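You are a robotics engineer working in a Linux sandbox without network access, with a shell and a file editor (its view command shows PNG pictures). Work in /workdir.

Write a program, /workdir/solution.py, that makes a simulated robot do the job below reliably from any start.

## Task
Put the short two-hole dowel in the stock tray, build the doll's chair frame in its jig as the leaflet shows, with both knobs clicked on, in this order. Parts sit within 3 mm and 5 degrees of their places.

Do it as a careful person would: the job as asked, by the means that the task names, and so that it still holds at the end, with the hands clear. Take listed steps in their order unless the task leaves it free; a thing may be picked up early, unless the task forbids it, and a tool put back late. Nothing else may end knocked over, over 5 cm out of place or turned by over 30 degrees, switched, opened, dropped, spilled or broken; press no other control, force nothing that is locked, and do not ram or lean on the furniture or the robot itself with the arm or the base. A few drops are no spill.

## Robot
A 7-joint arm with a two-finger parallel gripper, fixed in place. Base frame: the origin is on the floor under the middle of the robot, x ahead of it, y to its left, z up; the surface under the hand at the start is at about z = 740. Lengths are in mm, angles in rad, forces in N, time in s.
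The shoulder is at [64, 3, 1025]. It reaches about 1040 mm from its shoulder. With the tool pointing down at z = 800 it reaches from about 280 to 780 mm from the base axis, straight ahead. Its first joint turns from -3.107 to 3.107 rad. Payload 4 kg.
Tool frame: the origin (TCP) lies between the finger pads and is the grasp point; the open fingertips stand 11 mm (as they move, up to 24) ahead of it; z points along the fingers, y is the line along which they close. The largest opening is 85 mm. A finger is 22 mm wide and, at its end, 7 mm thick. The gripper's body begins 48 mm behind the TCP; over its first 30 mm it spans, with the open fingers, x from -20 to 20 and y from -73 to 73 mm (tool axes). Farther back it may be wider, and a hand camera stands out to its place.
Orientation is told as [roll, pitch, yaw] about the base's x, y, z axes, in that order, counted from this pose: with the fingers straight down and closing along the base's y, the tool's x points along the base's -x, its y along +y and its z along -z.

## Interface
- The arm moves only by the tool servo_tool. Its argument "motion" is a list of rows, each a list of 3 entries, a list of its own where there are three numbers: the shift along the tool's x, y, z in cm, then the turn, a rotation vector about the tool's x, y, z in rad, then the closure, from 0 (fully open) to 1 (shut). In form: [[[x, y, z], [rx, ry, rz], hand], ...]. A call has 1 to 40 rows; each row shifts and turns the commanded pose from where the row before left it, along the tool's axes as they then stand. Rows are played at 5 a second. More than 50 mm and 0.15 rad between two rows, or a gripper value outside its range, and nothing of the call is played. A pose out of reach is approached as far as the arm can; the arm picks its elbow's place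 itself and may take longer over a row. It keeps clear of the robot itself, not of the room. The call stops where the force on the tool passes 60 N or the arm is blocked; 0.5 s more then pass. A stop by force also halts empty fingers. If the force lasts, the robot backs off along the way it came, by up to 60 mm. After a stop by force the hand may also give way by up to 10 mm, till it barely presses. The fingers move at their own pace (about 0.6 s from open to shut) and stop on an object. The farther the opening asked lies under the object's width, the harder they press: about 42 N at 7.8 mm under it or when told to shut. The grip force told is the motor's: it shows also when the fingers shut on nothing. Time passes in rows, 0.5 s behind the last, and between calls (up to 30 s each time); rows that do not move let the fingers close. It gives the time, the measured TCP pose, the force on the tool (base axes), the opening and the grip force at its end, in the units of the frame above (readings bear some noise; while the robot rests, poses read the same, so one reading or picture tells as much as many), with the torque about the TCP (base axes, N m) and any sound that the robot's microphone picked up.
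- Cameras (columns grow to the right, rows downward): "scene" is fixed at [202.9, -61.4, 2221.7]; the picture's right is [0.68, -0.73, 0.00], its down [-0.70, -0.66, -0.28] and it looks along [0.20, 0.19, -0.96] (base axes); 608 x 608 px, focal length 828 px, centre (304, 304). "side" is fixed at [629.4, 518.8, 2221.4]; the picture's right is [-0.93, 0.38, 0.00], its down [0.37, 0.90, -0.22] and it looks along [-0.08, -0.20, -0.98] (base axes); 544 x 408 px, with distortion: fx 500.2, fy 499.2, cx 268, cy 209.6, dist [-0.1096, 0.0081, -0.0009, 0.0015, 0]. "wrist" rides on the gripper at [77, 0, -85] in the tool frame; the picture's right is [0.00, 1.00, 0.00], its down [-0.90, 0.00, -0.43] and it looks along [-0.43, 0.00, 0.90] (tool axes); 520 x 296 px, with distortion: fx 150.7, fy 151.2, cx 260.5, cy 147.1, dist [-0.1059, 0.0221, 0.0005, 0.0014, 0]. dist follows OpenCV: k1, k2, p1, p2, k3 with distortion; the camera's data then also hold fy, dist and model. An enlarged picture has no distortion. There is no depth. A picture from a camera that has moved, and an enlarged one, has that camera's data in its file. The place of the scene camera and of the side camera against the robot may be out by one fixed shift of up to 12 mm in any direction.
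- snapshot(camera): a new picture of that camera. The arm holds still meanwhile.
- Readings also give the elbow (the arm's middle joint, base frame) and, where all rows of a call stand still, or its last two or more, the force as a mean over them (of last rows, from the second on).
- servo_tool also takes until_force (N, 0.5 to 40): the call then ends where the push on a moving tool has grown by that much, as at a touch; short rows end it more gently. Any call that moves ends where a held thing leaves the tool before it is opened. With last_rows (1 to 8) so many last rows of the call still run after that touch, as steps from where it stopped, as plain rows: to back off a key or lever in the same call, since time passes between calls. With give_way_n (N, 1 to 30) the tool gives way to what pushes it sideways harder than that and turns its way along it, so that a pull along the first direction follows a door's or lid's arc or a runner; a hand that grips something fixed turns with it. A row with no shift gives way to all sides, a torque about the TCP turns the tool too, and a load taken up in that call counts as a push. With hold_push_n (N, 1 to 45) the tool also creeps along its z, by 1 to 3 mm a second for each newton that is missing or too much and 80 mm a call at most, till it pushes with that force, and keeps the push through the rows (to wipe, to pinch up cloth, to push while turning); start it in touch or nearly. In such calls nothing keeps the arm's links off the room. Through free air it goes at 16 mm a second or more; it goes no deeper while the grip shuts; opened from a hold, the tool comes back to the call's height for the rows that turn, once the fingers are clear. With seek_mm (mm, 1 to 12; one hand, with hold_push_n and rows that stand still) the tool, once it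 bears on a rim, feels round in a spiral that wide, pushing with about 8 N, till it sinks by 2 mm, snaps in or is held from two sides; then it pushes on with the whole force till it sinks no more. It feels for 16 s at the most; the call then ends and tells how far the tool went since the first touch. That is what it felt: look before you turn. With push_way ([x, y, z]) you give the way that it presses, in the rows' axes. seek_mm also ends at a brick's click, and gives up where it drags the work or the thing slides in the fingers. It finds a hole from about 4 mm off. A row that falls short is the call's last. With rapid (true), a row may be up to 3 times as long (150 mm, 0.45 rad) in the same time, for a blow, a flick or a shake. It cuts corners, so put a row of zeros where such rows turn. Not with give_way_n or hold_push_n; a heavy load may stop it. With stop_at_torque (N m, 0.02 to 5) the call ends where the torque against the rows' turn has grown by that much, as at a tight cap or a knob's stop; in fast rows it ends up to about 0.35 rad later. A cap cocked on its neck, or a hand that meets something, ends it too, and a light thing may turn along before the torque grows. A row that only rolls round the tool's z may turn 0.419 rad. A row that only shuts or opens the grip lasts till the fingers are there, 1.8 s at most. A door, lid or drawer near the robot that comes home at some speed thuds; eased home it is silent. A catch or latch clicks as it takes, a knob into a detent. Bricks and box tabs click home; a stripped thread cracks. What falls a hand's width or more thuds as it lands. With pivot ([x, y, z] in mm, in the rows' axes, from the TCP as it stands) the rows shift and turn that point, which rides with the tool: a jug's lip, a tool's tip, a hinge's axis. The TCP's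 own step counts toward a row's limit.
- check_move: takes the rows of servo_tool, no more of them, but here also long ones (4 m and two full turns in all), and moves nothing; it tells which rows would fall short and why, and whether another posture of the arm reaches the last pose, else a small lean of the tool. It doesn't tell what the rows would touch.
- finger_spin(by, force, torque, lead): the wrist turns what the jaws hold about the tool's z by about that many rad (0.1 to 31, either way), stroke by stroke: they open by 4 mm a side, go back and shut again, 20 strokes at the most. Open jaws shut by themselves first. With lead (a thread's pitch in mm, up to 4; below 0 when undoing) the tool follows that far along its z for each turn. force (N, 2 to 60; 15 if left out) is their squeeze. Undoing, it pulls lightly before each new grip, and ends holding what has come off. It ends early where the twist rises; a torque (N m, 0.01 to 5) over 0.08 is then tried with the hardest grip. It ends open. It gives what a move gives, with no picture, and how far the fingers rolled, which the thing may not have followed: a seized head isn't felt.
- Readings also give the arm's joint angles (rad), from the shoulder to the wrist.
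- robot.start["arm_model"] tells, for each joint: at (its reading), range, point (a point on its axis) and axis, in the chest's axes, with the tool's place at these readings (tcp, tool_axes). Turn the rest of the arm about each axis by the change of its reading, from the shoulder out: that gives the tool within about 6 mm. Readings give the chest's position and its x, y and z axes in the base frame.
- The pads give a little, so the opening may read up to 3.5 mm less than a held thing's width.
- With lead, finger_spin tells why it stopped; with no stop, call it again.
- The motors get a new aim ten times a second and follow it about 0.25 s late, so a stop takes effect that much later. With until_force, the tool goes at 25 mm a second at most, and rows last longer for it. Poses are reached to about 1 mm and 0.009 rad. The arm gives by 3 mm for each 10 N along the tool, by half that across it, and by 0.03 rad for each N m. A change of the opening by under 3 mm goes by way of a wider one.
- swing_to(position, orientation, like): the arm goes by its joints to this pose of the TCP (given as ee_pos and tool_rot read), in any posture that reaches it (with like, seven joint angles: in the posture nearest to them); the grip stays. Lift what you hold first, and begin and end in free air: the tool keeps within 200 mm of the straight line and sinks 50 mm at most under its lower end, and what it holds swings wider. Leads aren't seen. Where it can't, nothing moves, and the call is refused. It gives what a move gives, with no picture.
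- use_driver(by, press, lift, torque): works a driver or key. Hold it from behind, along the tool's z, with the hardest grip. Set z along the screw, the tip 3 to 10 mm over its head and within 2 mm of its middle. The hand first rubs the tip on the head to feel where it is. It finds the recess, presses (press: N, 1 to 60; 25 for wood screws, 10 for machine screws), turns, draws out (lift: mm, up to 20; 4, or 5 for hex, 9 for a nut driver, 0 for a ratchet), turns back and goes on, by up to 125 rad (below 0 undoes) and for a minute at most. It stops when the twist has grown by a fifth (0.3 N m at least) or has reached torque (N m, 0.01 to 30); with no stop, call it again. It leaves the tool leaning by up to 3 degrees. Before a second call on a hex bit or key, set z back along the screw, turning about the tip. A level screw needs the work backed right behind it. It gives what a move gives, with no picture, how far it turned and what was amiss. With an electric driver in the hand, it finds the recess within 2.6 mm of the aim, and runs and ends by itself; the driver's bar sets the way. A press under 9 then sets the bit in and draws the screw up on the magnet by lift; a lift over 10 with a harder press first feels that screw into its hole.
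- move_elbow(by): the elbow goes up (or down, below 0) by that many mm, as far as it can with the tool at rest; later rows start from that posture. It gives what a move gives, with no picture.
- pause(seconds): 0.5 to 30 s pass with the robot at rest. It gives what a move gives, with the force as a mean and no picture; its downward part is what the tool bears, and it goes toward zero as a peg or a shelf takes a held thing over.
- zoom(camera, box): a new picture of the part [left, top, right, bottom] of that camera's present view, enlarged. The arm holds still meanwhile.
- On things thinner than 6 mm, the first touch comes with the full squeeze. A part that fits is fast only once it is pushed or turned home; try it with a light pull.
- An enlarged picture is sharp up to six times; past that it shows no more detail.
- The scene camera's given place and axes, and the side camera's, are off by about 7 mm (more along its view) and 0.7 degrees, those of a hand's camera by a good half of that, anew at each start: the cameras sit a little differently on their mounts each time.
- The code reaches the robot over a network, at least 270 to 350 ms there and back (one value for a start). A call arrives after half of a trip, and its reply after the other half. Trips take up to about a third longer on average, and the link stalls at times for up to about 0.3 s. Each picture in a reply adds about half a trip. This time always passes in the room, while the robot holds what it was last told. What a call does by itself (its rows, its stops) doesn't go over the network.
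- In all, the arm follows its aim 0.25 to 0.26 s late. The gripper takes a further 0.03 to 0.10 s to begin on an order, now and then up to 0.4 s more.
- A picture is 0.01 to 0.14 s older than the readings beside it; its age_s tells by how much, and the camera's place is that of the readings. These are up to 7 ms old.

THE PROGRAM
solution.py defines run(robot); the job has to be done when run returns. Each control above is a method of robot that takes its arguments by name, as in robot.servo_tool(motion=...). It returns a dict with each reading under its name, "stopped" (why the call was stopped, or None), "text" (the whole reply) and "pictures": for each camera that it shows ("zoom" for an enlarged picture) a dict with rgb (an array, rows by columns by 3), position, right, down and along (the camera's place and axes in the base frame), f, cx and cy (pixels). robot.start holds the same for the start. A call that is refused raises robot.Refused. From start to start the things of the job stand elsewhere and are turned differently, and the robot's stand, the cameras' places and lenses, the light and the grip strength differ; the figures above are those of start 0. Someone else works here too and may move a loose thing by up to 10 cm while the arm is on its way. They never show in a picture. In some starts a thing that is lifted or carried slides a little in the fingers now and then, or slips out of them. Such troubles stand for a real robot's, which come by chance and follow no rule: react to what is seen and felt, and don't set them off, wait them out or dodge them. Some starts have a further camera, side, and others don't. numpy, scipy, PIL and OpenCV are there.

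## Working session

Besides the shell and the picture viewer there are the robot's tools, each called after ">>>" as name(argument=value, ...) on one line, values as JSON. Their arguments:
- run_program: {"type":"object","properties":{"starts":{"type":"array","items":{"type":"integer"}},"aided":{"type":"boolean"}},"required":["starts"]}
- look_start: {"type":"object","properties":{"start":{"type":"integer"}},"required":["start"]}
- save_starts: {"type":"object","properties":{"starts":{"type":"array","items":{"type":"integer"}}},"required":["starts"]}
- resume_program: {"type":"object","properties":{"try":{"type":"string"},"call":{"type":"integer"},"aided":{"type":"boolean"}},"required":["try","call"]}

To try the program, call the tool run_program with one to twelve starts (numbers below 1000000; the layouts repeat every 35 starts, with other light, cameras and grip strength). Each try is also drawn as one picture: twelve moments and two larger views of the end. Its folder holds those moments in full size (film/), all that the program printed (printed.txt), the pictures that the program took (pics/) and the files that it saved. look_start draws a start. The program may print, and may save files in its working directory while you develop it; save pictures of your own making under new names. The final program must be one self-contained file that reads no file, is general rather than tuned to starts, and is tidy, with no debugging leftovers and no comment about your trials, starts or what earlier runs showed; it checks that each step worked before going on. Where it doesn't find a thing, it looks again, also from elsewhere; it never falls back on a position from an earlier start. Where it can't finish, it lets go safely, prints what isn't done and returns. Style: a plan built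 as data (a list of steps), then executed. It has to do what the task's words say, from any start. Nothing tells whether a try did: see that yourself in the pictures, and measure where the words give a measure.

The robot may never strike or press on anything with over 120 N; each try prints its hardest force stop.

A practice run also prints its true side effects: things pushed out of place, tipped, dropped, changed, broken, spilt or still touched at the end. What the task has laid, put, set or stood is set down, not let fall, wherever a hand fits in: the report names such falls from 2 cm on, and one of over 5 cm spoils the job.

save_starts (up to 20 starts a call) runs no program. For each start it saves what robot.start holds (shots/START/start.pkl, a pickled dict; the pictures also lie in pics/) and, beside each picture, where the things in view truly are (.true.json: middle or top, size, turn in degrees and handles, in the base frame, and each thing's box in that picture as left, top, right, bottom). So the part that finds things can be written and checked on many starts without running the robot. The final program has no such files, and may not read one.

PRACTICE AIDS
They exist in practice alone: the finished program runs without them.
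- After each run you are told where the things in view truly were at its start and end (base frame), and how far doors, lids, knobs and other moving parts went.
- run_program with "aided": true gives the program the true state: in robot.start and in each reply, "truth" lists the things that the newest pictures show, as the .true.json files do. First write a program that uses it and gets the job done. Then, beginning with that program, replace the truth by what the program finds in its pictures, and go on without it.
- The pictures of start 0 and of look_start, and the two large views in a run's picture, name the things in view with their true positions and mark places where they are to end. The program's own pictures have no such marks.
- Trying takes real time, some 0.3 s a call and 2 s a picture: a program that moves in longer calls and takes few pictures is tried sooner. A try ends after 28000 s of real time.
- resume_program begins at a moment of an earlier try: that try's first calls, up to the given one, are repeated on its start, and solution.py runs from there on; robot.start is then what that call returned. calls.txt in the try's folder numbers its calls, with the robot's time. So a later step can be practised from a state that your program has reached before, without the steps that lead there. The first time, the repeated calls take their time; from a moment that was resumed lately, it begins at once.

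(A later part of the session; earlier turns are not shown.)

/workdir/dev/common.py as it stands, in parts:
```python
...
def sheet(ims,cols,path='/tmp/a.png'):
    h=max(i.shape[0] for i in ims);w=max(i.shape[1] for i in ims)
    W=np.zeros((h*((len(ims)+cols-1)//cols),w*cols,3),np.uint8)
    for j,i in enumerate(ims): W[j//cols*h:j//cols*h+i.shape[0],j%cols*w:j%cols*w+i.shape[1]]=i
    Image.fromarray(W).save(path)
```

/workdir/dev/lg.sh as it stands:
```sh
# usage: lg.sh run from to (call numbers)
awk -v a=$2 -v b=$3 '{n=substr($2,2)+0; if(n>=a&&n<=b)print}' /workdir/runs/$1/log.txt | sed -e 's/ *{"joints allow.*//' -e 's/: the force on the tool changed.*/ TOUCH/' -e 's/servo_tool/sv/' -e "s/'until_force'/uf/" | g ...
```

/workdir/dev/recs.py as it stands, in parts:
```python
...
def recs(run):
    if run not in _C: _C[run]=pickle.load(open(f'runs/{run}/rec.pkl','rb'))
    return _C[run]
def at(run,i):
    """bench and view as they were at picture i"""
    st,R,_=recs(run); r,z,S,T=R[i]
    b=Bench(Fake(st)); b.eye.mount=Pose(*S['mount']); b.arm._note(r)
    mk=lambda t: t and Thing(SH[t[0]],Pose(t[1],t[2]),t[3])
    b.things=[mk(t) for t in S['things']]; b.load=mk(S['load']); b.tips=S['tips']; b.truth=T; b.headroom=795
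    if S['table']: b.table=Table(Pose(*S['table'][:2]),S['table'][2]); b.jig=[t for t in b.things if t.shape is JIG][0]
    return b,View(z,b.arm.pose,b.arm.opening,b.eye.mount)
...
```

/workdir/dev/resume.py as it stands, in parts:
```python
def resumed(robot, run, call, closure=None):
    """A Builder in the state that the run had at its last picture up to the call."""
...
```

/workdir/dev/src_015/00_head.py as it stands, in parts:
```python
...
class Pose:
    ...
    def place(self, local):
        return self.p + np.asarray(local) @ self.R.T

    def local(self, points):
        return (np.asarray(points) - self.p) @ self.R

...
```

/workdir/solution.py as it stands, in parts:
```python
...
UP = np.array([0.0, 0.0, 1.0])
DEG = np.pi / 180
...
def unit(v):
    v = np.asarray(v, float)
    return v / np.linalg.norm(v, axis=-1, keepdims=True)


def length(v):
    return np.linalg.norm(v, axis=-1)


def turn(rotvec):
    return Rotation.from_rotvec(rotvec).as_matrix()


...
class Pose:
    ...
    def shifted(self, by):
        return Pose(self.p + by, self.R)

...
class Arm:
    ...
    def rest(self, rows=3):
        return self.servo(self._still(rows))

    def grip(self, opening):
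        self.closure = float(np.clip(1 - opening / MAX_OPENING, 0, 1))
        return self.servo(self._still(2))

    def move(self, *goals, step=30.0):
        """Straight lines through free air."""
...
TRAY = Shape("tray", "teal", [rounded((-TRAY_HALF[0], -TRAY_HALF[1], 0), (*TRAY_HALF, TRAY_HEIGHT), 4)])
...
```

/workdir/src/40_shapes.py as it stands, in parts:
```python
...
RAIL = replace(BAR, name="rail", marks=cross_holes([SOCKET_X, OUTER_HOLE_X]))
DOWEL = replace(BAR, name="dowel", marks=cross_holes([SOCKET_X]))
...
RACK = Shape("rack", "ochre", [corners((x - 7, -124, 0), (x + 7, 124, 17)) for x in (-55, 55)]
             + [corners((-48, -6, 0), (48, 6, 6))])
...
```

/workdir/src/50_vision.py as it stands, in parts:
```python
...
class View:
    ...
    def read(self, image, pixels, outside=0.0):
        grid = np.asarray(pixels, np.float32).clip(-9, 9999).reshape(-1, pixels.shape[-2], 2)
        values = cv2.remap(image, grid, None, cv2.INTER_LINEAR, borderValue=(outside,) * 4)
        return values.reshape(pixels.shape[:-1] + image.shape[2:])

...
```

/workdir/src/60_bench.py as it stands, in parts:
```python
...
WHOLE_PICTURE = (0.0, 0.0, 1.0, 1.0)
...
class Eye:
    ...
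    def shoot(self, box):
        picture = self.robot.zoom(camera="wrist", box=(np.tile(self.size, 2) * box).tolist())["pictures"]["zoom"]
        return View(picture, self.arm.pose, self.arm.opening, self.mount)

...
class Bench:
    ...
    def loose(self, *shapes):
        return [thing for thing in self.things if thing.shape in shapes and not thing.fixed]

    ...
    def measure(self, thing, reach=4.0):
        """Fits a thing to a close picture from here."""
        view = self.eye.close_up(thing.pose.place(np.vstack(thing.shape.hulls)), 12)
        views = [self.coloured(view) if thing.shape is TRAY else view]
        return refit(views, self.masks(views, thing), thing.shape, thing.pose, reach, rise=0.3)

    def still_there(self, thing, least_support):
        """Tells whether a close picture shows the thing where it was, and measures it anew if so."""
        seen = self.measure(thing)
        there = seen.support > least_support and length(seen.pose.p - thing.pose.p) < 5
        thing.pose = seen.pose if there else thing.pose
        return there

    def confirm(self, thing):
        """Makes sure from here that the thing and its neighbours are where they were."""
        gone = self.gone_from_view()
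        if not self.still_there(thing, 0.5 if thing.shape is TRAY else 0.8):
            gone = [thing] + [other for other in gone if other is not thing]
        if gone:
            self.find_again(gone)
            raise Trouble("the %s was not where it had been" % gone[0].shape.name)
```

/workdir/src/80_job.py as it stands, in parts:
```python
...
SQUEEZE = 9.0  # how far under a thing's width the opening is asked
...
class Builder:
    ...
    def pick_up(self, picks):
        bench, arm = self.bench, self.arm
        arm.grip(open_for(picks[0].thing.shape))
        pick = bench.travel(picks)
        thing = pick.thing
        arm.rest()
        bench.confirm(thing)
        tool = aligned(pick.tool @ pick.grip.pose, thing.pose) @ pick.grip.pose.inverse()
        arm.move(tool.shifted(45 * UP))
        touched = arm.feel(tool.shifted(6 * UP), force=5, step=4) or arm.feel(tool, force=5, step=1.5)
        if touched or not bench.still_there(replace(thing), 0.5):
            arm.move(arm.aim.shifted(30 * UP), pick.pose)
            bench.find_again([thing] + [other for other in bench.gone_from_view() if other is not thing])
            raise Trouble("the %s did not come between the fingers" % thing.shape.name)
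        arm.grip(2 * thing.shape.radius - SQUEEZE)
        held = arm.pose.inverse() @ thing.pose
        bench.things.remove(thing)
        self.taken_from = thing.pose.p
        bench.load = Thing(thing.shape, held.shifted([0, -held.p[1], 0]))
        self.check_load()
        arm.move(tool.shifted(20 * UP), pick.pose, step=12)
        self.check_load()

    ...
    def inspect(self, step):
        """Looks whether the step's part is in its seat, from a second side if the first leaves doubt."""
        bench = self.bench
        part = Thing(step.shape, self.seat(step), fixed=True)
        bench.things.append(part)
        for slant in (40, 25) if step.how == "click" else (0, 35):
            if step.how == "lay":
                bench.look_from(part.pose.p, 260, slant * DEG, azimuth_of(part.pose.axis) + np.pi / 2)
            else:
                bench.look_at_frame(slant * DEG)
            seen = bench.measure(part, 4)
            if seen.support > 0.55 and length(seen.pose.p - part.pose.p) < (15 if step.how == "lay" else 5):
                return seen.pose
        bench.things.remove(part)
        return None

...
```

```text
truly, at the start (base frame, mm): short two-hole dowel middle [620.0, -53.0, 753.0], turned -51.0 degrees; stock tray inside top [403.0, 262.0, 745.0], turned -45.0 degrees; knobbed rod middle [755.0, 12.0, 758.0], turned 44.0 degrees; four-hole rail middle [716.0, -22.0, 765.0], turned -46.0 degrees; frame bead middle [439.0, 555.0, 751.0], turned 147.0 degrees; frame bead middle [550.0, 261.0, 751.0], turned 29.0 degrees; corded sleeve middle [365.0, 471.0, 774.0], turned -18.0 degrees; knobbed rod middle [791.0, 47.0, 758.0], turned 44.0 degrees; four-hole rail middle [826.0, 85.0, 765.0], turned -46.0 degrees; frame bead middle [617.0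, 468.0, 751.0], turned 64.0 degrees; frame bead middle [500.0, 531.0, 751.0], turned 115.0 degrees; corded sleeve middle [259.0, 436.0, 774.0], turned -125.0 degrees; end knob middle [298.0, 513.0, 752.0], turned 152.0 degrees; end knob middle [367.0, 594.0, 752.0], turned -138.0 degrees; stock tray middle [403.0, 262.0, 755.0], turned -45.0 degrees; chair frame leaflet middle [808.0, 525.0, 873.0], turned -44.0 degrees
truly, at the end (base frame, mm): short two-hole dowel middle [620.0, -53.0, 753.0], turned -51.0 degrees; stock tray inside top [403.0, 262.0, 745.0], turned -45.0 degrees; knobbed rod middle [755.0, 12.0, 758.0], turned 44.0 degrees; four-hole rail middle [716.0, -22.0, 765.0], turned -46.0 degrees; frame bead middle [439.0, 555.0, 751.0], turned 147.0 degrees; frame bead middle [550.0, 261.0, 751.0], turned 29.0 degrees; corded sleeve middle [365.0, 471.0, 774.0], turned -18.0 degrees; knobbed rod middle [791.0, 47.0, 758.0], turned 44.0 degrees; four-hole rail middle [826.0, 85.0, 765.0], turned -46.0 degrees; frame bead middle [500.0, 531.0, 751.0], turned 115.0 degrees; corded sleeve middle [259.0, 436.0, 774.0], turned -125.0 degrees; end knob middle [298.0, 513.0, 752.0], turned 152.0 degrees; end knob middle [367.0, 594.0, 752.0], turned -138.0 degrees; long dowel rest middle [751.0, 12.0, 748.0], turned -46.0 degrees; stock tray middle [403.0, 262.0, 755.0], turned -45.0 degrees
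put the two-hole dowel in the stock tray: the dowel did not come between the fingers
put the two-hole dowel in the stock tray: the dowel did not come between the fingers
put the two-hole dowel in the stock tray: the dowel did not come between the fingers
put the two-hole dowel in the stock tray: the dowel did not come between the fingers
put the two-hole dowel in the stock tray: the dowel did not come between the fingers
put the two-hole dowel in the stock tray: the dowel did not come between the fingers
put the two-hole dowel in the stock tray: the dowel did not come between the fingers
put the two-hole dowel in the stock tray: the dowel did not come between the fingers
put the two-hole dowel in the stock tray: the dowel did not come between the fingers
put the two-hole dowel in the stock tray: the dowel did not come between the fingers
Stopped: all attempts to put the two-hole dowel in the stock tray failed. Not done: put the two-hole dowel in the stock tray; stand the first rod in the jig; stand the second rod in the jig; thread the lower rail on by its inner holes; thread the first orange bead on; thread the second orange bead on; thread the first sleeve on; thread the second sleeve on; thread the first green bead on; thread the second green bead on; thread the upper rail on by its inner holes; click the first knob on; click the second knob on.
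t 637.5 calls 236 pics 81

start 11: the program ran to its end; ended at 643 s after 236 calls; force stops 0; side effects: none; picture: runs/016_start11/film.png
truly, at the start (base frame, mm): short two-hole dowel middle [602.0, -32.0, 753.0], turned 135.0 degrees; stock tray inside top [491.0, 244.0, 745.0], turned 126.0 degrees; knobbed rod middle [781.0, 46.0, 758.0], turned 32.0 degrees; four-hole rail middle [737.0, 21.0, 765.0], turned -58.0 degrees; frame bead middle [238.0, 573.0, 751.0], turned -49.0 degrees; frame bead middle [416.0, 546.0, 751.0], turned 163.0 degrees; corded sleeve middle [260.0, 381.0, 774.0], turned -88.0 degrees; knobbed rod middle [824.0, 73.0, 758.0], turned 32.0 degrees; four-hole rail middle [887.0, 157.0, 753.0], turned -46.0 degrees; frame bead middle [441.0, 473.0, 751.0], turned 85.0 degrees; frame bead middle [303.0, 342.0, 751.0], turned -43.0 degrees; corded sleeve middle [589.0, 472.0, 774.0], turned -133.0 degrees; end knob middle [510.0, 539.0, 752.0], turned -56.0 degrees; end knob middle [364.0, 600.0, 752.0], turned -178.0 degrees; long dowel rest middle [778.0, 47.0, 748.0], turned -58.0 degrees
truly, at the end (base frame, mm): short two-hole dowel middle [602.0, -32.0, 753.0], turned 135.0 degrees; stock tray inside top [491.0, 244.0, 745.0], turned 126.0 degrees; knobbed rod middle [781.0, 46.0, 758.0], turned 32.0 degrees; four-hole rail middle [737.0, 21.0, 765.0], turned -58.0 degrees; frame bead middle [238.0, 573.0, 751.0], turned -49.0 degrees; frame bead middle [416.0, 546.0, 751.0], turned 163.0 degrees; corded sleeve middle [260.0, 381.0, 774.0], turned -88.0 degrees; knobbed rod middle [824.0, 73.0, 758.0], turned 32.0 degrees; four-hole rail middle [887.0, 157.0, 753.0], turned -46.0 degrees; frame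 bead middle [441.0, 473.0, 751.0], turned 85.0 degrees; frame bead middle [303.0, 342.0, 751.0], turned -43.0 degrees; corded sleeve middle [589.0, 472.0, 774.0], turned -133.0 degrees; end knob middle [510.0, 539.0, 752.0], turned -56.0 degrees; end knob middle [364.0, 600.0, 752.0], turned -178.0 degrees; stock tray middle [491.0, 244.0, 755.0], turned 126.0 degrees; long dowel rest middle [778.0, 47.0, 748.0], turned -58.0 degrees
put the two-hole dowel in the stock tray: the dowel did not come between the fingers
put the two-hole dowel in the stock tray: the dowel did not come between the fingers
put the two-hole dowel in the stock tray: the dowel did not come between the fingers
put the two-hole dowel in the stock tray: the dowel did not come between the fingers
put the two-hole dowel in the stock tray: the dowel did not come between the fingers
put the two-hole dowel in the stock tray: the dowel did not come between the fingers
put the two-hole dowel in the stock tray: the dowel did not come between the fingers
put the two-hole dowel in the stock tray: the dowel did not come between the fingers
put the two-hole dowel in the stock tray: the dowel did not come between the fingers
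put the two-hole dowel in the stock tray: the dowel did not come between the fingers
Stopped: all attempts to put the two-hole dowel in the stock tray failed. Not done: put the two-hole dowel in the stock tray; stand the first rod in the jig; stand the second rod in the jig; thread the lower rail on by its inner holes; thread the first orange bead on; thread the second orange bead on; thread the first sleeve on; thread the second sleeve on; thread the first green bead on; thread the second green bead on; thread the upper rail on by its inner holes; click the first knob on; click the second knob on.
t 642.5 calls 236 pics 81

start 12: the program ran to its end; ended at 683 s after 237 calls; force stops 0; side effects: none; picture: runs/016_start12/film.png
truly, at the start (base frame, mm): short two-hole dowel middle [491.0, 67.0, 753.0], turned -45.0 degrees; stock tray inside top [332.0, 332.0, 745.0], turned -45.0 degrees; knobbed rod middle [697.0, 97.0, 758.0], turned 53.0 degrees; four-hole rail middle [664.0, 58.0, 765.0], turned -37.0 degrees; frame bead middle [221.0, 662.0, 751.0], turned 150.0 degrees; frame bead middle [304.0, 737.0, 751.0], turned 129.0 degrees; corded sleeve middle [421.0, 510.0, 774.0], turned 134.0 degrees; knobbed rod middle [728.0, 137.0, 758.0], turned 53.0 degrees; four-hole rail middle [845.0, 185.0, 753.0], turned -62.0 degrees; frame bead middle [369.0, 430.0, 751.0], turned -83.0 degrees; frame bead middle [471.0, 322.0, 751.0], turned -43.0 degrees; corded sleeve middle [339.0, 611.0, 774.0], turned -137.0 degrees; end knob middle [555.0, 538.0, 752.0], turned 34.0 degrees; end knob middle [350.0, 532.0, 752.0], turned -2.0 degrees; stock tray middle [332.0, 332.0, 755.0], turned -45.0 degrees
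truly, at the end (base frame, mm): short two-hole dowel middle [491.0, 67.0, 753.0], turned -45.0 degrees; stock tray inside top [332.0, 332.0, 745.0], turned -45.0 degrees; knobbed rod middle [697.0, 97.0, 758.0], turned 53.0 degrees; four-hole rail middle [664.0, 58.0, 765.0], turned -37.0 degrees; frame bead middle [221.0, 662.0, 751.0], turned 150.0 degrees; frame bead middle [304.0, 737.0, 751.0], turned 129.0 degrees; corded sleeve middle [421.0, 510.0, 774.0], turned 134.0 degrees; knobbed rod middle [728.0, 137.0, 758.0], turned 53.0 degrees; four-hole rail middle [845.0, 185.0, 753.0], turned -62.0 degrees; frame bead middle [369.0, 430.0, 751.0], turned -83.0 degrees; frame bead middle [471.0, 322.0, 751.0], turned -43.0 degrees; corded sleeve middle [339.0, 611.0, 774.0], turned -137.0 degrees; end knob middle [555.0, 538.0, 752.0], turned 34.0 degrees; end knob middle [350.0, 532.0, 752.0], turned -2.0 degrees; stock tray middle [332.0, 332.0, 755.0], turned -45.0 degrees; long dowel rest middle [693.0, 96.0, 748.0], turned -37.0 degrees
put the two-hole dowel in the stock tray: the dowel did not come between the fingers
put the two-hole dowel in the stock tray: the dowel did not come between the fingers
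put the two-hole dowel in the stock tray: the dowel did not come between the fingers
put the two-hole dowel in the stock tray: the dowel did not come between the fingers
put the two-hole dowel in the stock tray: the dowel did not come between the fingers
put the two-hole dowel in the stock tray: the dowel did not come between the fingers
put the two-hole dowel in the stock tray: the dowel did not come between the fingers
put the two-hole dowel in the stock tray: the dowel did not come between the fingers
put the two-hole dowel in the stock tray: the dowel did not come between the fingers
put the two-hole dowel in the stock tray: the dowel did not come between the fingers
Stopped: all attempts to put the two-hole dowel in the stock tray failed. Not done: put the two-hole dowel in the stock tray; stand the first rod in the jig; stand the second rod in the jig; thread the lower rail on by its inner holes; thread the first orange bead on; thread the second orange bead on; thread the first sleeve on; thread the second sleeve on; thread the first green bead on; thread the second green bead on; thread the upper rail on by its inner holes; click the first knob on; click the second knob on.
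t 681.9 calls 237 pics 81

start 16: the program ran to its end; ended at 649 s after 239 calls; force stops 0; side effects: none; picture: runs/016_start16/film.png
truly, at the start (base frame, mm): short two-hole dowel middle [314.0, -522.0, 753.0], turned 89.0 degrees; stock tray inside top [329.0, -124.0, 745.0], turned 98.0 degrees; knobbed rod middle [472.0, -477.0, 758.0], turned 8.0 degrees; four-hole rail middle [446.0, -187.0, 753.0], turned 91.0 degrees; frame bead middle [386.0, 147.0, 751.0], turned -115.0 degrees; frame bead middle [608.0, -70.0, 751.0], turned -23.0 degrees; corded sleeve middle [424.0, 79.0, 774.0], turned -31.0 degrees; knobbed rod middle [522.0, -470.0, 758.0], turned 8.0 degrees; four-hole rail middle [611.0, -362.0, 753.0], turned -101.0 degrees; frame bead middle [562.0, 53.0, 751.0], turned 75.0 degrees; frame bead middle [274.0, 229.0, 751.0], turned -131.0 degrees; corded sleeve middle [428.0, 5.0, 774.0], turned -143.0 degrees; end knob middle [633.0, -159.0, 752.0], turned -55.0 degrees; end knob middle [568.0, 121.0, 752.0], turned -40.0 degrees; stock tray middle [329.0, -124.0, 755.0], turned 98.0 degrees; chair frame leaflet middle [809.0, -181.0, 873.0], turned -91.0 degrees
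truly, at the end (base frame, mm): short two-hole dowel middle [314.0, -522.0, 753.0], turned 89.0 degrees; stock tray inside top [329.0, -124.0, 745.0], turned 98.0 degrees; knobbed rod middle [472.0, -477.0, 758.0], turned 8.0 degrees; four-hole rail middle [446.0, -187.0, 753.0], turned 91.0 degrees; frame bead middle [386.0, 147.0, 751.0], turned -115.0 degrees; frame bead middle [608.0, -70.0, 751.0], turned -23.0 degrees; corded sleeve middle [424.0, 79.0, 774.0], turned -31.0 degrees; knobbed rod middle [522.0, -470.0, 758.0], turned 8.0 degrees; four-hole rail middle [611.0, -362.0, 753.0], turned -101.0 degrees; frame bead middle [562.0, 53.0, 751.0], turned 75.0 degrees; frame bead middle [274.0, 229.0, 751.0], turned -131.0 degrees; corded sleeve middle [428.0, 5.0, 774.0], turned -143.0 degrees; end knob middle [633.0, -159.0, 752.0], turned -55.0 degrees; end knob middle [568.0, 121.0, 752.0], turned -40.0 degrees; long dowel rest middle [469.0, -475.0, 748.0], turned -82.0 degrees; stock tray middle [329.0, -124.0, 755.0], turned 98.0 degrees
put the two-hole dowel in the stock tray: the dowel did not come between the fingers
put the two-hole dowel in the stock tray: the dowel did not come between the fingers
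put the two-hole dowel in the stock tray: the dowel did not come between the fingers
put the two-hole dowel in the stock tray: the dowel did not come between the fingers
put the two-hole dowel in the stock tray: the dowel did not come between the fingers
put the two-hole dowel in the stock tray: the dowel did not come between the fingers
put the two-hole dowel in the stock tray: the dowel did not come between the fingers
put the two-hole dowel in the stock tray: the dowel did not come between the fingers
put the two-hole dowel in the stock tray: the dowel did not come between the fingers
put the two-hole dowel in the stock tray: the dowel did not come between the fingers
Stopped: all attempts to put the two-hole dowel in the stock tray failed. Not done: put the two-hole dowel in the stock tray; stand the first rod in the jig; stand the second rod in the jig; thread the lower rail on by its inner holes; thread the first orange bead on; thread the second orange bead on; thread the first sleeve on; thread the second sleeve on; thread the first green bead on; thread the second green bead on; thread the upper rail on by its inner holes; click the first knob on; click the second knob on.
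t 648.1 calls 239 pics 81

start 20: the program ran to its end; ended at 358 s after 156 calls; force stops 0; side effects: frame rod1 on the floor; frame tray was pushed out of place; frame tray is still touched; frame spare was dropped, not set down; picture: runs/016_start20/film.png
truly, at the start (base frame, mm): short two-hole dowel middle [340.0, -215.0, 763.0], turned 86.0 degrees; stock tray inside top [349.0, 118.0, 745.0], turned 90.0 degrees; knobbed rod middle [451.0, -369.0, 758.0], turned -6.0 degrees; four-hole rail middle [423.0, -79.0, 753.0], turned -91.0 degrees; frame bead middle [594.0, 14.0, 751.0], turned 6.0 degrees; frame bead middle [558.0, 185.0, 751.0], turned 150.0 degrees; corded sleeve middle [545.0, 238.0, 774.0], turned -49.0 degrees; knobbed rod middle [502.0, -373.0, 758.0], turned -6.0 degrees; four-hole rail middle [581.0, -338.0, 762.0], turned -109.0 degrees; frame bead middle [305.0, 344.0, 751.0], turned 123.0 degrees; frame bead middle [489.0, 228.0, 751.0], turned -6.0 degrees; corded sleeve middle [547.0, 297.0, 774.0], turned -159.0 degrees; end knob middle [437.0, 121.0, 752.0], turned 171.0 degrees; end knob middle [596.0, 349.0, 752.0], turned 97.0 degrees; chair frame leaflet middle [778.0, 30.0, 873.0], turned -99.0 degrees; long dowel rest middle [448.0, -366.0, 748.0], turned -94.0 degrees
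truly, at the end (base frame, mm): short two-hole dowel middle [570.0, 286.0, 753.0], turned -132.0 degrees; stock tray inside top [228.0, 75.0, 745.0], turned 139.0 degrees; knobbed rod middle [289.0, 92.0, 749.0], turned 48.0 degrees; four-hole rail middle [423.0, -79.0, 753.0], turned -91.0 degrees; frame bead middle [586.0, 31.0, 751.0], turned -45.0 degrees; frame bead middle [622.0, 139.0, 751.0], turned -120.0 degrees; corded sleeve middle [514.0, 306.0, 752.0], turned -151.0 degrees; knobbed rod middle [362.0, -206.0, 9.0], turned 24.0 degrees; four-hole rail middle [612.0, -44.0, 753.0], turned -90.0 degrees; frame bead middle [299.0, 343.0, 751.0], turned 139.0 degrees; frame bead middle [466.0, 242.0, 751.0], turned -39.0 degrees; corded sleeve middle [545.0, 300.0, 774.0], turned -152.0 degrees; end knob middle [437.0, 121.0, 752.0], turned 171.0 degrees; end knob middle [573.0, 395.0, 751.0], turned -121.0 degrees
put the two-hole dowel in the stock tray: the tray was not where it had been
put the two-hole dowel in the stock tray: the tray was not found
put the two-hole dowel in the stock tray: the tray was not found
put the two-hole dowel in the stock tray: the tray was not found
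put the two-hole dowel in the stock tray: a swing was stopped: the held thing left the tool; the commanded pose is now the measured one
Stopped: the tray was not found. Not done: put the two-hole dowel in the stock tray; stand the first rod in the jig; stand the second rod in the jig; thread the lower rail on by its inner holes; thread the first orange bead on; thread the second orange bead on; thread the first sleeve on; thread the second sleeve on; thread the first green bead on; thread the second green bead on; thread the upper rail on by its inner holes; click the first knob on; click the second knob on.
t 357.1 calls 156 pics 50

start 29: the program ran to its end; ended at 699 s after 248 calls; force stops 0; side effects: none; picture: runs/016_start29/film.png
truly, at the start (base frame, mm): short two-hole dowel middle [652.0, -102.0, 763.0], turned -58.0 degrees; stock tray inside top [297.0, 226.0, 745.0], turned -45.0 degrees; knobbed rod middle [702.0, 21.0, 758.0], turned 32.0 degrees; four-hole rail middle [657.0, -3.0, 765.0], turned -59.0 degrees; frame bead middle [355.0, 320.0, 751.0], turned -74.0 degrees; frame bead middle [599.0, 287.0, 751.0], turned -7.0 degrees; corded sleeve middle [352.0, 466.0, 774.0], turned 89.0 degrees; knobbed rod middle [745.0, 48.0, 758.0], turned 32.0 degrees; four-hole rail middle [856.0, 50.0, 753.0], turned 107.0 degrees; frame bead middle [436.0, 241.0, 751.0], turned -161.0 degrees; frame bead middle [254.0, 459.0, 751.0], turned -90.0 degrees; corded sleeve middle [327.0, 381.0, 774.0], turned 175.0 degrees; end knob middle [127.0, 397.0, 752.0], turned -114.0 degrees; end knob middle [331.0, 599.0, 752.0], turned 18.0 degrees; stock tray middle [297.0, 226.0, 755.0], turned -45.0 degrees; long dowel rest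 middle [698.0, 23.0, 748.0], turned -59.0 degrees
truly, at the end (base frame, mm): short two-hole dowel middle [652.0, -102.0, 763.0], turned -58.0 degrees; stock tray inside top [297.0, 226.0, 745.0], turned -45.0 degrees; knobbed rod middle [702.0, 21.0, 758.0], turned 32.0 degrees; four-hole rail middle [657.0, -3.0, 765.0], turned -59.0 degrees; frame bead middle [355.0, 320.0, 751.0], turned -74.0 degrees; frame bead middle [599.0, 287.0, 751.0], turned -7.0 degrees; corded sleeve middle [352.0, 466.0, 774.0], turned 89.0 degrees; knobbed rod middle [745.0, 48.0, 758.0], turned 32.0 degrees; four-hole rail middle [856.0, 50.0, 753.0], turned 107.0 degrees; frame bead middle [436.0, 241.0, 751.0], turned -161.0 degrees; frame bead middle [254.0, 459.0, 751.0], turned -90.0 degrees; corded sleeve middle [327.0, 381.0, 774.0], turned 175.0 degrees; end knob middle [127.0, 397.0, 752.0], turned -114.0 degrees; end knob middle [331.0, 599.0, 752.0], turned 18.0 degrees; long dowel rest middle [698.0, 23.0, 748.0], turned -59.0 degrees; chair frame leaflet middle [682.0, 396.0, 873.0], turned -47.0 degrees
put the two-hole dowel in the stock tray: the dowel did not come between the fingers
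put the two-hole dowel in the stock tray: the dowel did not come between the fingers
put the two-hole dowel in the stock tray: the dowel did not come between the fingers
put the two-hole dowel in the stock tray: the dowel did not come between the fingers
put the two-hole dowel in the stock tray: the dowel did not come between the fingers
put the two-hole dowel in the stock tray: the dowel did not come between the fingers
put the two-hole dowel in the stock tray: the dowel did not come between the fingers
put the two-hole dowel in the stock tray: the dowel did not come between the fingers
put the two-hole dowel in the stock tray: the dowel did not come between the fingers
put the two-hole dowel in the stock tray: the dowel did not come between the fingers
Stopped: all attempts to put the two-hole dowel in the stock tray failed. Not done: put the two-hole dowel in the stock tray; stand the first rod in the jig; stand the second rod in the jig; thread the lower rail on by its inner holes; thread the first orange bead on; thread the second orange bead on; thread the first sleeve on; thread the second sleeve on; thread the first green bead on; thread the second green bead on; thread the upper rail on by its inner holes; click the first knob on; click the second knob on.
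t 698.8 calls 248 pics 81
```

```bash
cd /workdir; sh dev/lg.sh 016_start0 40 47 150; sh dev/lg.sh 016_start20 28 75 190 | grep -v 'gone_from\|> travel'
```

```text
 116.6 #40 . zoom rec 11
 116.6 #40 < gone_from_view [] 
 116.6 #40 > measure <dowel [610. -92.7 752.7]>
 116.6 #41 . zoom rec 12
 116.6 #41 < measure Fit([610.1 -92.6 752.7] ax[-72.4 69. -0. ] sup 1.00 n220) 
 119.3 #42 . sv 4 [610.8 -94.5 812.8] F [ 0.3 -0.3 -0.5] w 31.5 0.2 
 122.1 #43 . sv 10 {uf: 5} [610.1 -91.6 771.9] F [-0.6 0.1 0. ] w 31.5 0.1 
 123.8 #44 . sv 4 {uf: 5} [610.2 -91.7 766.6] F [ 0.6 -0.1 0.3] w 31.5 0.1 
 123.8 #44 > measure <dowel [610.1 -92.6 752.7]>
 123.8 #45 . zoom rec 13
 123.8 #45 < measure Fit([610.1 -92.6 752.7] ax[-72.4 69. -0. ] sup 0.00 n0) 
 126.1 #46 . sv 5 [610.9 -91.4 848.3] F [-0.3 0. 1. ] w 31.5 0.1 
 126.1 #46 > gone_from_view 
 126.1 #47 . zoom rec 14
 126.1 #47 < gone_from_view [] 
 126.1 #47 > find_again [<dowel [610.1 -92.6 752.7]>]
 126.1 #47 > search_for dowel [610.1 -92.6 752.7]
 126.1 #47 > travel [421]
 77.7 #28 . zoom rec 7
 81.1 #29 . swing_to 0 [ 562.4 -54.7 1033.1] F [0.9 0.2 0.2] w 85.2 0.1 
 82.6 #30 . sv 3 [ 562.1 -54.7 1033.6] F [-0.1 -0.4 0.1] w 85.2 0.1 
 82.6 #31 . zoom rec 8
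 86.7 #32 . swing_to 0 [ 598.3 -292.6 1013.8] F [-1.1 0.2 -0.4] w 85.2 0.0 
 88.2 #33 . sv 3 [ 598.6 -292.3 1013.5] F [0.1 0.3 0.1] w 85.2 0.1 
 88.2 #34 . zoom rec 9
 91.0 #35 . swing_to 0 [ 402.6 -353.7 1034.2] F [ 0.3 -0.5 0.2] w 85.2 0.1 
 92.4 #36 . sv 3 [ 403.1 -353.8 1033.9] F [ 0. -0. -0.1] w 85.2 0.1 
 92.4 #37 . zoom rec 10
 92.4 #37 > take_stock [11] 
 92.4 #37 < take_stock cpu 75
 92.4 #37 < survey cpu 83
 92.4 #37 > carry_out put the two-hole dowel in the stock tray
 92.4 #37 > fetch put the two-hole dowel in the stock tray
 92.4 #37 > search_for rail or dowel
 92.4 #37 > picks <dowel [ 339.8 -216. 763.2]> [72] 80.0 True
 92.4 #37 < picks [2462] cpu 24
 92.4 #37 > pick_up [2462]
 124.5 #38 . sv 2 [ 403.1 -353.7 1034. ] F [ 0. -0.1 0.2] w 31.5 0.0 
 127.2 #39 . swing_to 0 [ 338.4 -224.7 859.6] F [-0.1 -0.4 -0.3] w 31.5 0.1 
 127.2 #39 < travel Hold(lean 60 roll 0 p[ 0. 0. 19.5] tilt 28 yroll 0 cost 5.1 q[-0.9 0.6 0. 1.8 -0.3 1.2 -0.5]) 
 128.7 #40 . sv 3 [ 338.7 -225.1 860. ] F [ 0.1 -0. -0.2] w 31.5 0.2 
 128.7 #40 > confirm <dowel [ 339.8 -216. 763.2]>
 128.7 #41 . zoom rec 11
 128.7 #41 > measure <dowel [ 339.8 -216. 763.2]>
 128.7 #42 . zoom rec 12
 128.7 #42 < measure Fit([ 339.1 -215. 763.1] ax[ 6.7 99.7 -3. ] sup 0.94 n178) 
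 131.5 #43 . sv 4 [ 338.8 -225.3 825.7] F [ 0.2 -0.1 -0.2] w 31.5 0.1 
 134.4 #44 . sv 10 {uf: 5} [ 339.3 -224. 786.8] F [0.2 0.3 0. ] w 31.5 0.1 
 136.2 #45 . sv 5 {uf: 5} [ 339.4 -224.2 780.5] F [-0.3 0.2 0.7] w 31.5 0.1 
 136.2 #45 > measure <dowel [ 339.1 -215. 763.1]>
 136.2 #46 . zoom rec 13
 136.2 #46 < measure Fit([ 339.3 -215.2 763.1] ax[ 7.1 99.7 -2.9] sup 0.73 n56) 
 138.2 #47 . sv 2 [ 339.5 -224.2 780.8] F [ 0.3 -0. 0.2] w 25.0 37.1 
 141.0 #48 . sv 10 [ 340. -224.4 860.2] F [-0.3 0. -0.9] w 25.0 36.5 
 141.0 #48 < fetch cpu 25
 141.0 #48 > fit_in put the two-hole dowel in the stock tray
 141.0 #48 > carry_to [72] 80.0
 146.6 #49 . swing_to 0 [371.5 149.3 933.2] F [ 0. -0.2 -0.9] w 25.7 35.9 
 148.3 #50 . swing_to 0 [348.1 127.1 854.5] F [ 0. 0.3 -0.9] w 25.7 36.1 
 148.3 #50 < travel Hold(lean -120 roll -0 p[ 0.4 0. 19.9] tilt 30 yroll 0 cost 3.0 q[0.8 0.6 0. 2. 0.4 1. 0.5]) 
 149.7 #51 . sv 3 [348.2 127.2 854.5] F [ 0.6 0.9 -0.3] w 25.7 36.7 
 149.7 #51 < carry_to Pose([348. 117. 757.3] ax[ 0.6 -100. 0. ]) 
 149.7 #51 > confirm <tray [348. 117. 739.8]>
 149.7 #52 . zoom rec 14
 149.7 #52 > measure <tray [348. 117. 739.8]>
 149.7 #53 . zoom rec 15
 149.7 #53 < measure Fit([348.1 117. 739.8] ax[ 0. 0. 100.] sup 0.00 n40) 
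 149.7 #53 > find_again [<tray [348. 117. 739.8]>, <green bead [557.7 184.8 750.8]>]
 149.7 #53 > search_for tray [348. 117. 739.8]
 156.8 #54 . swing_to 0 [374.9 87.3 991.7] F [-0.4 0. -1.7] w 25.7 36.5 
 158.3 #55 . sv 3 [374.4 87.8 991.9] F [-0.4 0. -1.9] w 25.7 36.5 
 158.3 #56 . zoom rec 16
 161.0 #57 . swing_to 0 [398.1 27. 972.7] F [ 0.1 -0.4 -2.3] w 25.7 36.1 
 162.6 #58 . sv 3 [398.2 26.8 972.4] F [ 0.2 0.1 -1.1] w 25.7 37.2 {'heard': 'thud, thud'}
 162.6 #59 . zoom rec 17
 177.7 #60 . swing_to 0 [323. 217.1 972.6] F [-0.4 -0.5 -0.9] w 25.7 36.4 {'heard': 'thud'}
 179.2 #61 . sv 3 [323. 217.1 972.6] F [ 0.1 0.1 -0.7] w 25.7 36.5 
 179.2 #62 . zoom rec 18
 179.2 #62 > take_stock [, , ] 
 188.5 #63 . swing_to 0 [ 636.6 274. 1040.6] F [ 1. -0.2 -0.4] w 25.7 36.4 
 189.9 #64 . sv 3 [ 636.5 274.1 1040.8] F [ 0.1 0.2 -0.8] w 25.7 35.9 
 189.9 #65 . zoom rec 19
 194.6 #66 . swing_to 0 [ 356.8 274.3 1041.4] F [-0.3 -0.6 0.1] w 25.7 36.6 
 196.0 #67 . sv 3 [ 356.4 273.4 1040.9] F [ 0.2 -0. -0.5] w 25.7 36.0 
 196.0 #68 . zoom rec 20
 199.9 #69 . swing_to 0 [ 375.6 -25. 1041.6] F [ 0. -0.1 -1. ] w 25.7 36.3 
 201.3 #70 . sv 3 [ 375.8 -24.6 1041.2] F [ 0.2 -0. -0.8] w 25.7 36.2 
 201.3 #71 . zoom rec 21
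 204.6 #72 . swing_to 0 [ 572.6 -36.1 1040.6] F [ 0.6 -0.1 -1.1] w 25.7 36.0 
 206.2 #73 . sv 3 [ 572.6 -36.1 1041.4] F [-0. -0.1 -0.5] w 25.7 36.4 
 206.2 #74 . zoom rec 22
 208.9 #75 . swing_to 0 [ 600.7 -294.1 1021.8] F [-0.1 -0.8 -0.3] w 25.7 35.8 
```

View /workdir/runs/016_start20/film.png

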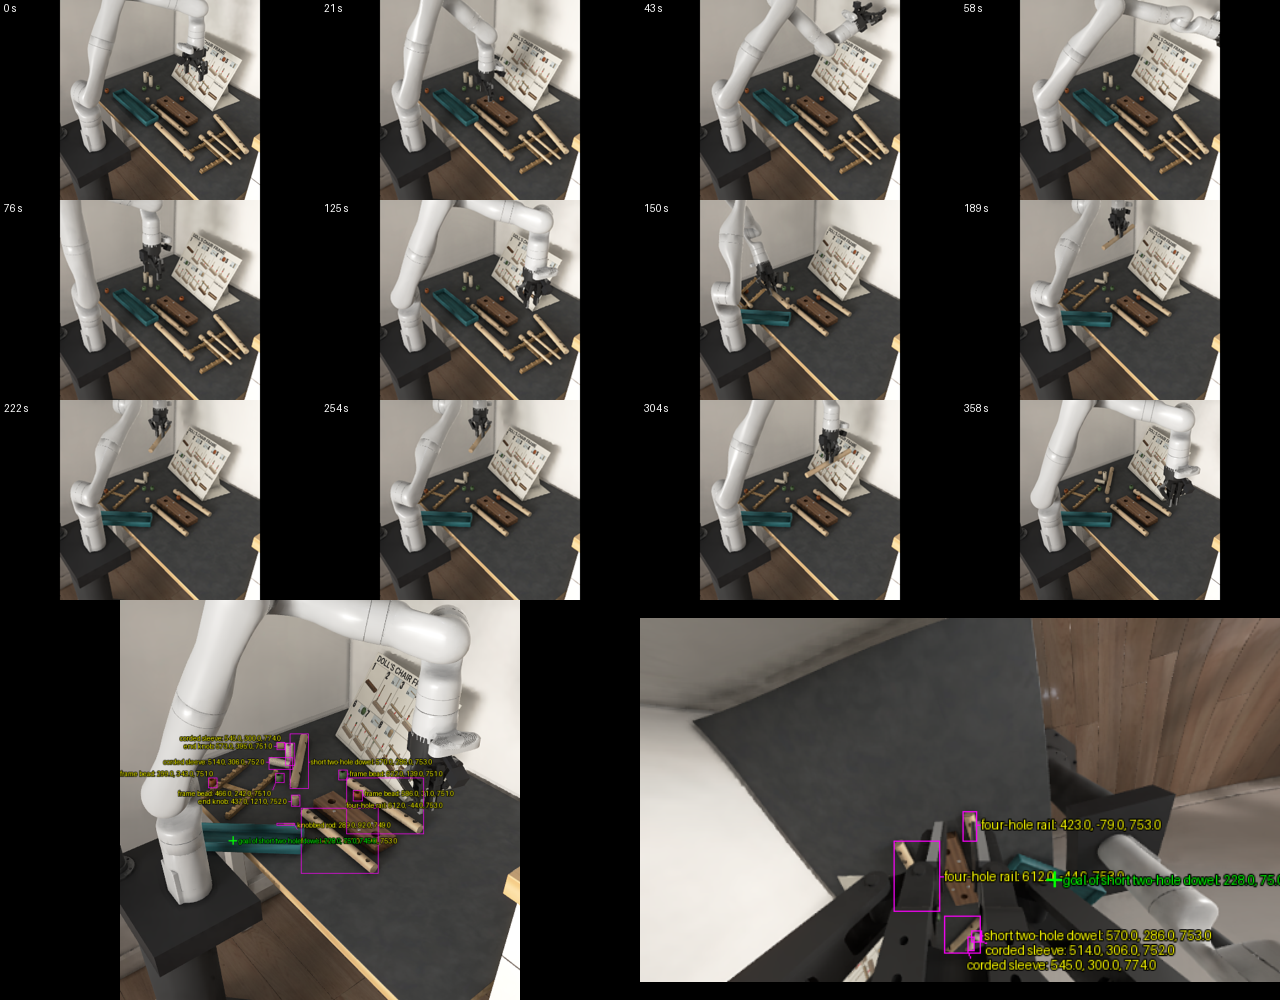

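```bash
cd /workdir && RAW=1 S=1 python dev/recs.py 016_start20 10 11 12 13 14 16; ls runs/016_start20/film | head -20
```

```text
00_0s.png
01_21s.png
02_43s.png
03_58s.png
04_76s.png
05_125s.png
06_150s.png
07_189s.png
08_222s.png
09_254s.png
10_304s.png
11_358s.png
```

View /tmp/a.png

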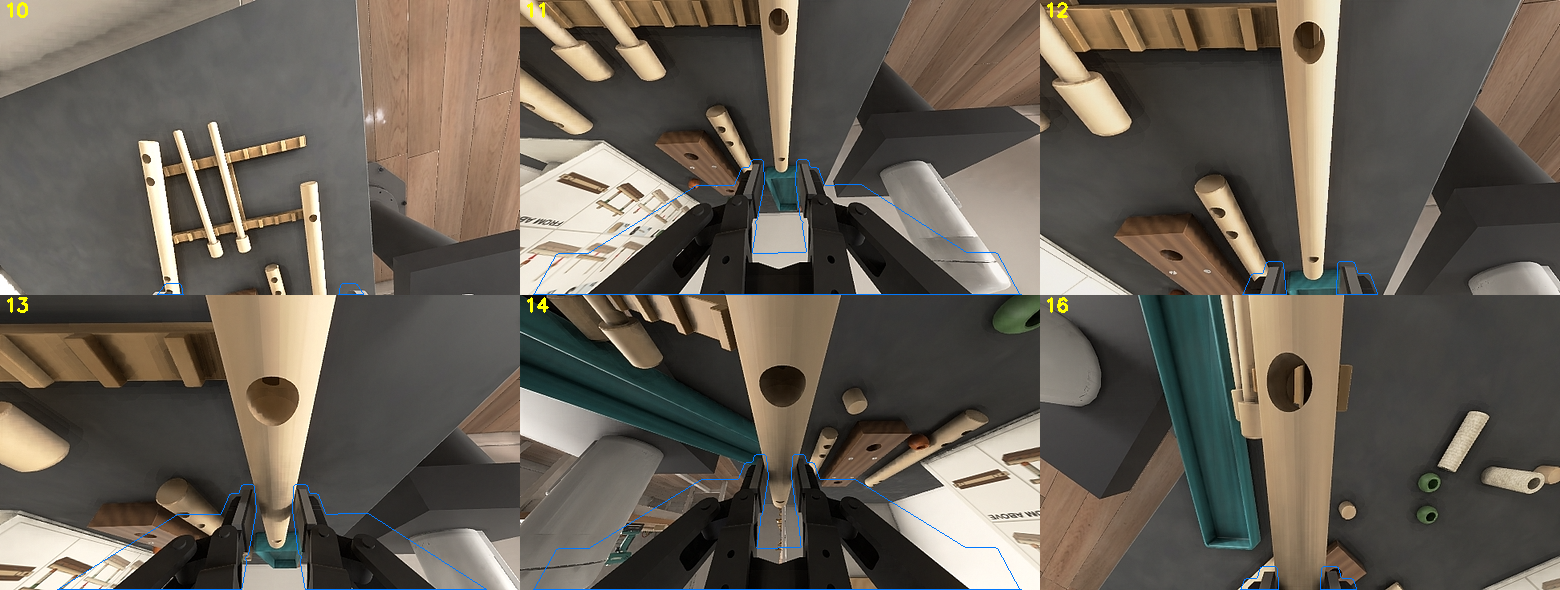

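```bash
cd /workdir && cat > /tmp/t.py <<'EOF'
exec(open('/workdir/dev/recs.py').read())
ims=[]
for i,(x,y) in ((10,(300,215)),(11,(258,40)),(12,(268,50)),(13,(270,105)),(14,(262,90)),(16,(255,85))):
    b,v=at('016_start20',i); im=v.rgb[max(0,y-50):max(0,y-50)+100,x-80:x+80]; ims.append(cv2.resize(im,None,fx=3.2,fy=3.2,interpolation=cv2.INTER_CUBIC))
sheet(ims,3)
for i in (10,13,14,16):
    b,v=at('016_start20',i); print(i,[(t['name'],t.get('centre'),{k:w for k,w in t.items() if k not in('name','centre','box')}) for t in b.truth if 'rest' in t['name'] or 'two' in t['name']])
b,v=at('016_start20',13)
for t in b.things:
    if t.shape in (RACK,DOWEL,RAIL): print(t.shape.name,t.pose.p,t.pose.R.round(3).tolist())
r=[t for t in b.things if t.shape is RACK][0]; d=[t for t in b.things if t.shape is DOWEL][0]
print(r.pose.local(d.pose.place([(0,0,88),(0,0,-88),(0,0,0)])))
EOF
python /tmp/t.py
```

```text
10 [('short two-hole dowel', [340.0, -215.0, 763.0], {'size': [280.0, 25.0, 25.0], 'yaw': 86.0, 'tilt': 2, 'foot_top_z': [746.0, 780.0]}), ('long dowel rest', [448.0, -366.0, 748.0], {'size': [124.0, 248.0, 17.0], 'yaw': -94.0, 'tilt': 0, 'foot_top_z': [740.0, 757.0]})]
13 [('short two-hole dowel', [340.0, -215.0, 763.0], {'size': [280.0, 25.0, 25.0], 'yaw': 86.0, 'tilt': 2, 'foot_top_z': [746.0, 780.0]}), ('long dowel rest', [448.0, -366.0, 748.0], {'size': [124.0, 248.0, 17.0], 'yaw': -94.0, 'tilt': 0, 'foot_top_z': [740.0, 757.0]})]
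14 [('short two-hole dowel', [348.0, 118.0, 836.0], {'size': [280.0, 25.0, 25.0], 'yaw': -91.0, 'tilt': 2, 'foot_top_z': [820.0, 853.0]}), ('long dowel rest', [253.0, 269.0, 765.0], {'size': [124.0, 248.0, 17.0], 'yaw': 88.0, 'tilt': 30, 'foot_top_z': [692.0, 838.0]})]
16 [('short two-hole dowel', [373.0, 89.0, 971.0], {'size': [280.0, 25.0, 25.0], 'yaw': -45.0, 'tilt': 14, 'foot_top_z': [936.0, 1006.0]}), ('long dowel rest', [236.0, 189.0, 870.0], {'size': [124.0, 248.0, 17.0], 'yaw': 133.0, 'tilt': 71, 'foot_top_z': [740.0, 1000.0]})]
rail [422.87 -79.64 752.33] [[-0.003, -1.0, 0.006], [0.0, 0.006, 1.0], [-1.0, 0.003, -0.0]]
dowel [ 339.12 -215.01  763.15] [[0.005, -0.998, 0.067], [-0.03, 0.067, 0.997], [-1.0, -0.007, -0.03]]
rail [ 581.31 -337.77  761.91] [[-0.091, -0.939, 0.331], [-0.031, 0.335, 0.942], [-0.995, 0.076, -0.06]]
rack [ 453.65 -366.15  739.83] [[0.066, -0.998, 0.0], [0.998, 0.066, -0.0], [0.0, 0.0, 1.0]]
[[231.25 124.04  20.72]
 [ 55.33 124.36  25.92]
 [143.29 124.2   23.32]]
```

View /tmp/a.png

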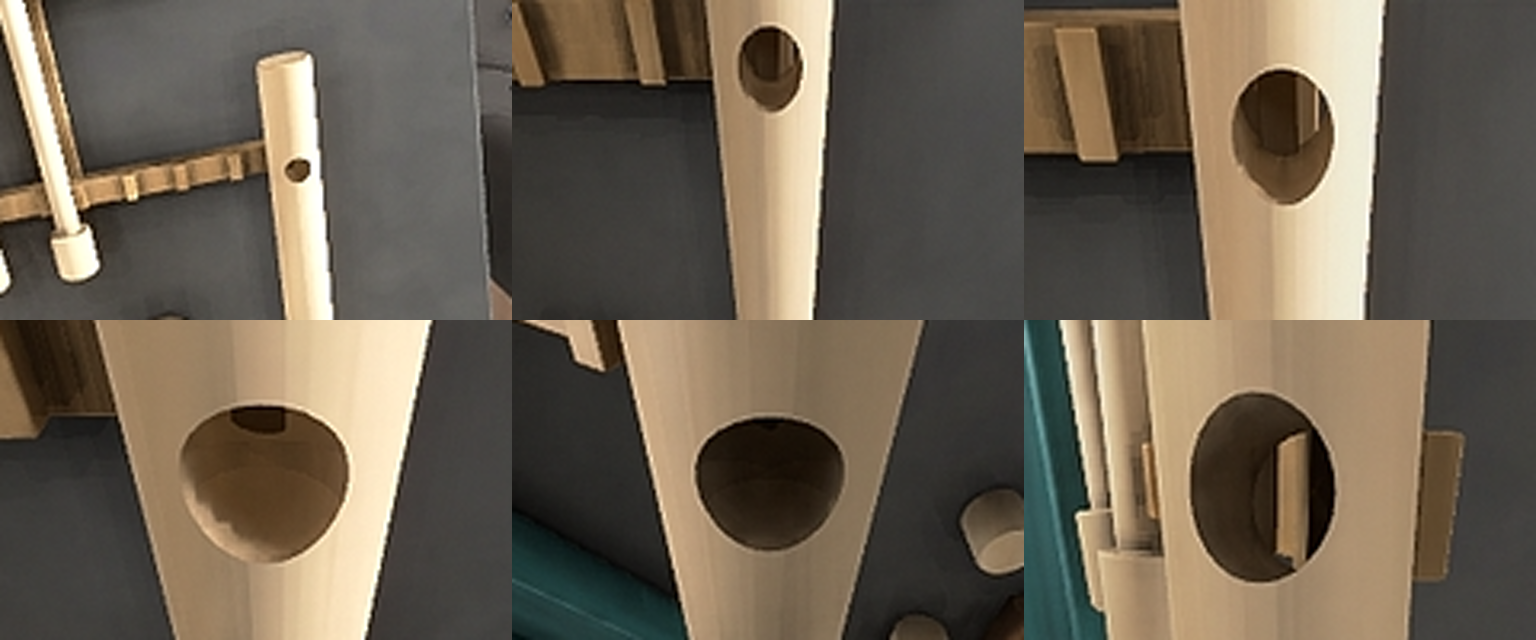

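```bash
cd /workdir && python - <<'EOF'
def sub(f,a,b,n=1):
    s=open(f).read(); assert s.count(a)>=1,(f,a); open(f,'w').write(s.replace(a,b,n))
B,J='src/60_bench.py','src/80_job.py'
sub(B,'''    def still_there(self, thing, least_support):
        """Tells whether a close picture shows the thing where it was, and measures it anew if so."""
        seen = self.measure(thing)
        there = seen.support > least_support and length(seen.pose.p - thing.pose.p) < 5
        thing.pose = seen.pose if there else thing.pose
        return there
''','''    def seen_in_place(self, thing, least_support, tolerance=5.0):
        """The thing's pose measured anew, if a close picture shows it where it should be."""
        seen = self.measure(thing)
        return seen.pose if seen.support > least_support and length(seen.pose.p - thing.pose.p) < tolerance else None
''')
sub(B,'''        if not self.still_there(thing, 0.5 if thing.shape is TRAY else 0.8):
''','''        pose = self.seen_in_place(thing, 0.5 if thing.shape is TRAY else 0.8)
        if not pose:
''')
sub(B,'''gone[0].shape.name)
''','''gone[0].shape.name)
        thing.pose = pose
''')
sub(J,"bench.still_there(replace(thing), 0.5)","bench.seen_in_place(thing, 0.5)")
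sub(J,'''            seen = bench.measure(part, 4)
            if seen.support > 0.55 and length(seen.pose.p - part.pose.p) < (15 if step.how == "lay" else 5):
                return seen.pose
''','''            pose = bench.seen_in_place(part, 0.55, 15 if step.how == "lay" else 5)
            if pose:
                return pose
''')
EOF
cat > dev/expD.py <<'EOF'

def main(robot):
    B = resumed(robot, '016_start20', 46); b, arm = B.bench, B.arm
    d = b.loose(DOWEL)[0]; rack = b.loose(RACK)[0]
    def tell(what):
        arm.rest(5); b.eye.shoot(WHOLE_PICTURE); T = _REC[-1][3]
        print(what, 'F', arm.force, 'M', (100 * np.array(arm.reply['wrist_torque'])), [(t['name'][:9], t['centre'], t['yaw'], t['tilt']) for t in T if 'rest' in t['name'] or 'two' in t['name']])
    tell('open')
    arm.grip(25 - SQUEEZE); tell('grip')
    t0 = arm.aim
    arm.move(t0.shifted(6 * UP), step=3); tell('up 6')
    arm.move(t0.shifted(18 * UP), step=3); tell('up 18')
    robot.pause(seconds=15); tell('waited')
    arm.move(t0, step=3); tell('down')
    hole = min(d.pose.place([(0, 0, 88), (0, 0, -88)]), key=lambda p: length(p - rack.pose.p))
    ax = unit(np.cross(d.pose.p - hole, UP))
    for a in (6, 12, 18):
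        arm.move(Pose(hole, turn(a * DEG * ax)) @ t0.shifted(-hole), step=4); tell('pitch %d' % a)
    arm.move(arm.aim.shifted(18 * UP), step=3); tell('up')
EOF
cat src/*.py dev/log.py dev/resume.py dev/expD.py > solution.py; python -m py_compile solution.py; grep -n '^4[4-8]' runs/016_start20/calls.txt | cut -c1-120; head -c 600 runs/016_start20/calls.txt
```

```text
44:44 134.4 s servo_tool
45:45 136.2 s servo_tool
46:46 136.6 s zoom
47:47 138.2 s servo_tool
48:48 141.0 s servo_tool
1 8.3 s swing_to
2 9.8 s servo_tool
3 10.2 s zoom
4 12.9 s swing_to
5 14.4 s servo_tool
6 14.8 s zoom
7 21.1 s swing_to
8 22.6 s servo_tool
9 23.0 s zoom
10 27.8 s swing_to
11 32.4 s swing_to
12 33.9 s servo_tool
13 34.2 s zoom
14 42.6 s swing_to
15 50.7 s swing_to
16 52.2 s servo_tool
17 52.5 s zoom
18 58.3 s swing_to
19 63.7 s swing_to
20 65.1 s swing_to
21 66.5 s servo_tool
22 66.9 s zoom
23 71.0 s swing_to
24 72.4 s servo_tool
25 72.7 s zoom
26 76.2 s swing_to
27 77.7 s servo_tool
28 78.1 s zoom
29 81.1 s swing_to
30 82.6 s servo_tool
31 82.9 s zoom
32 86.7 s swing_to
33 88.2 s servo_tool
```

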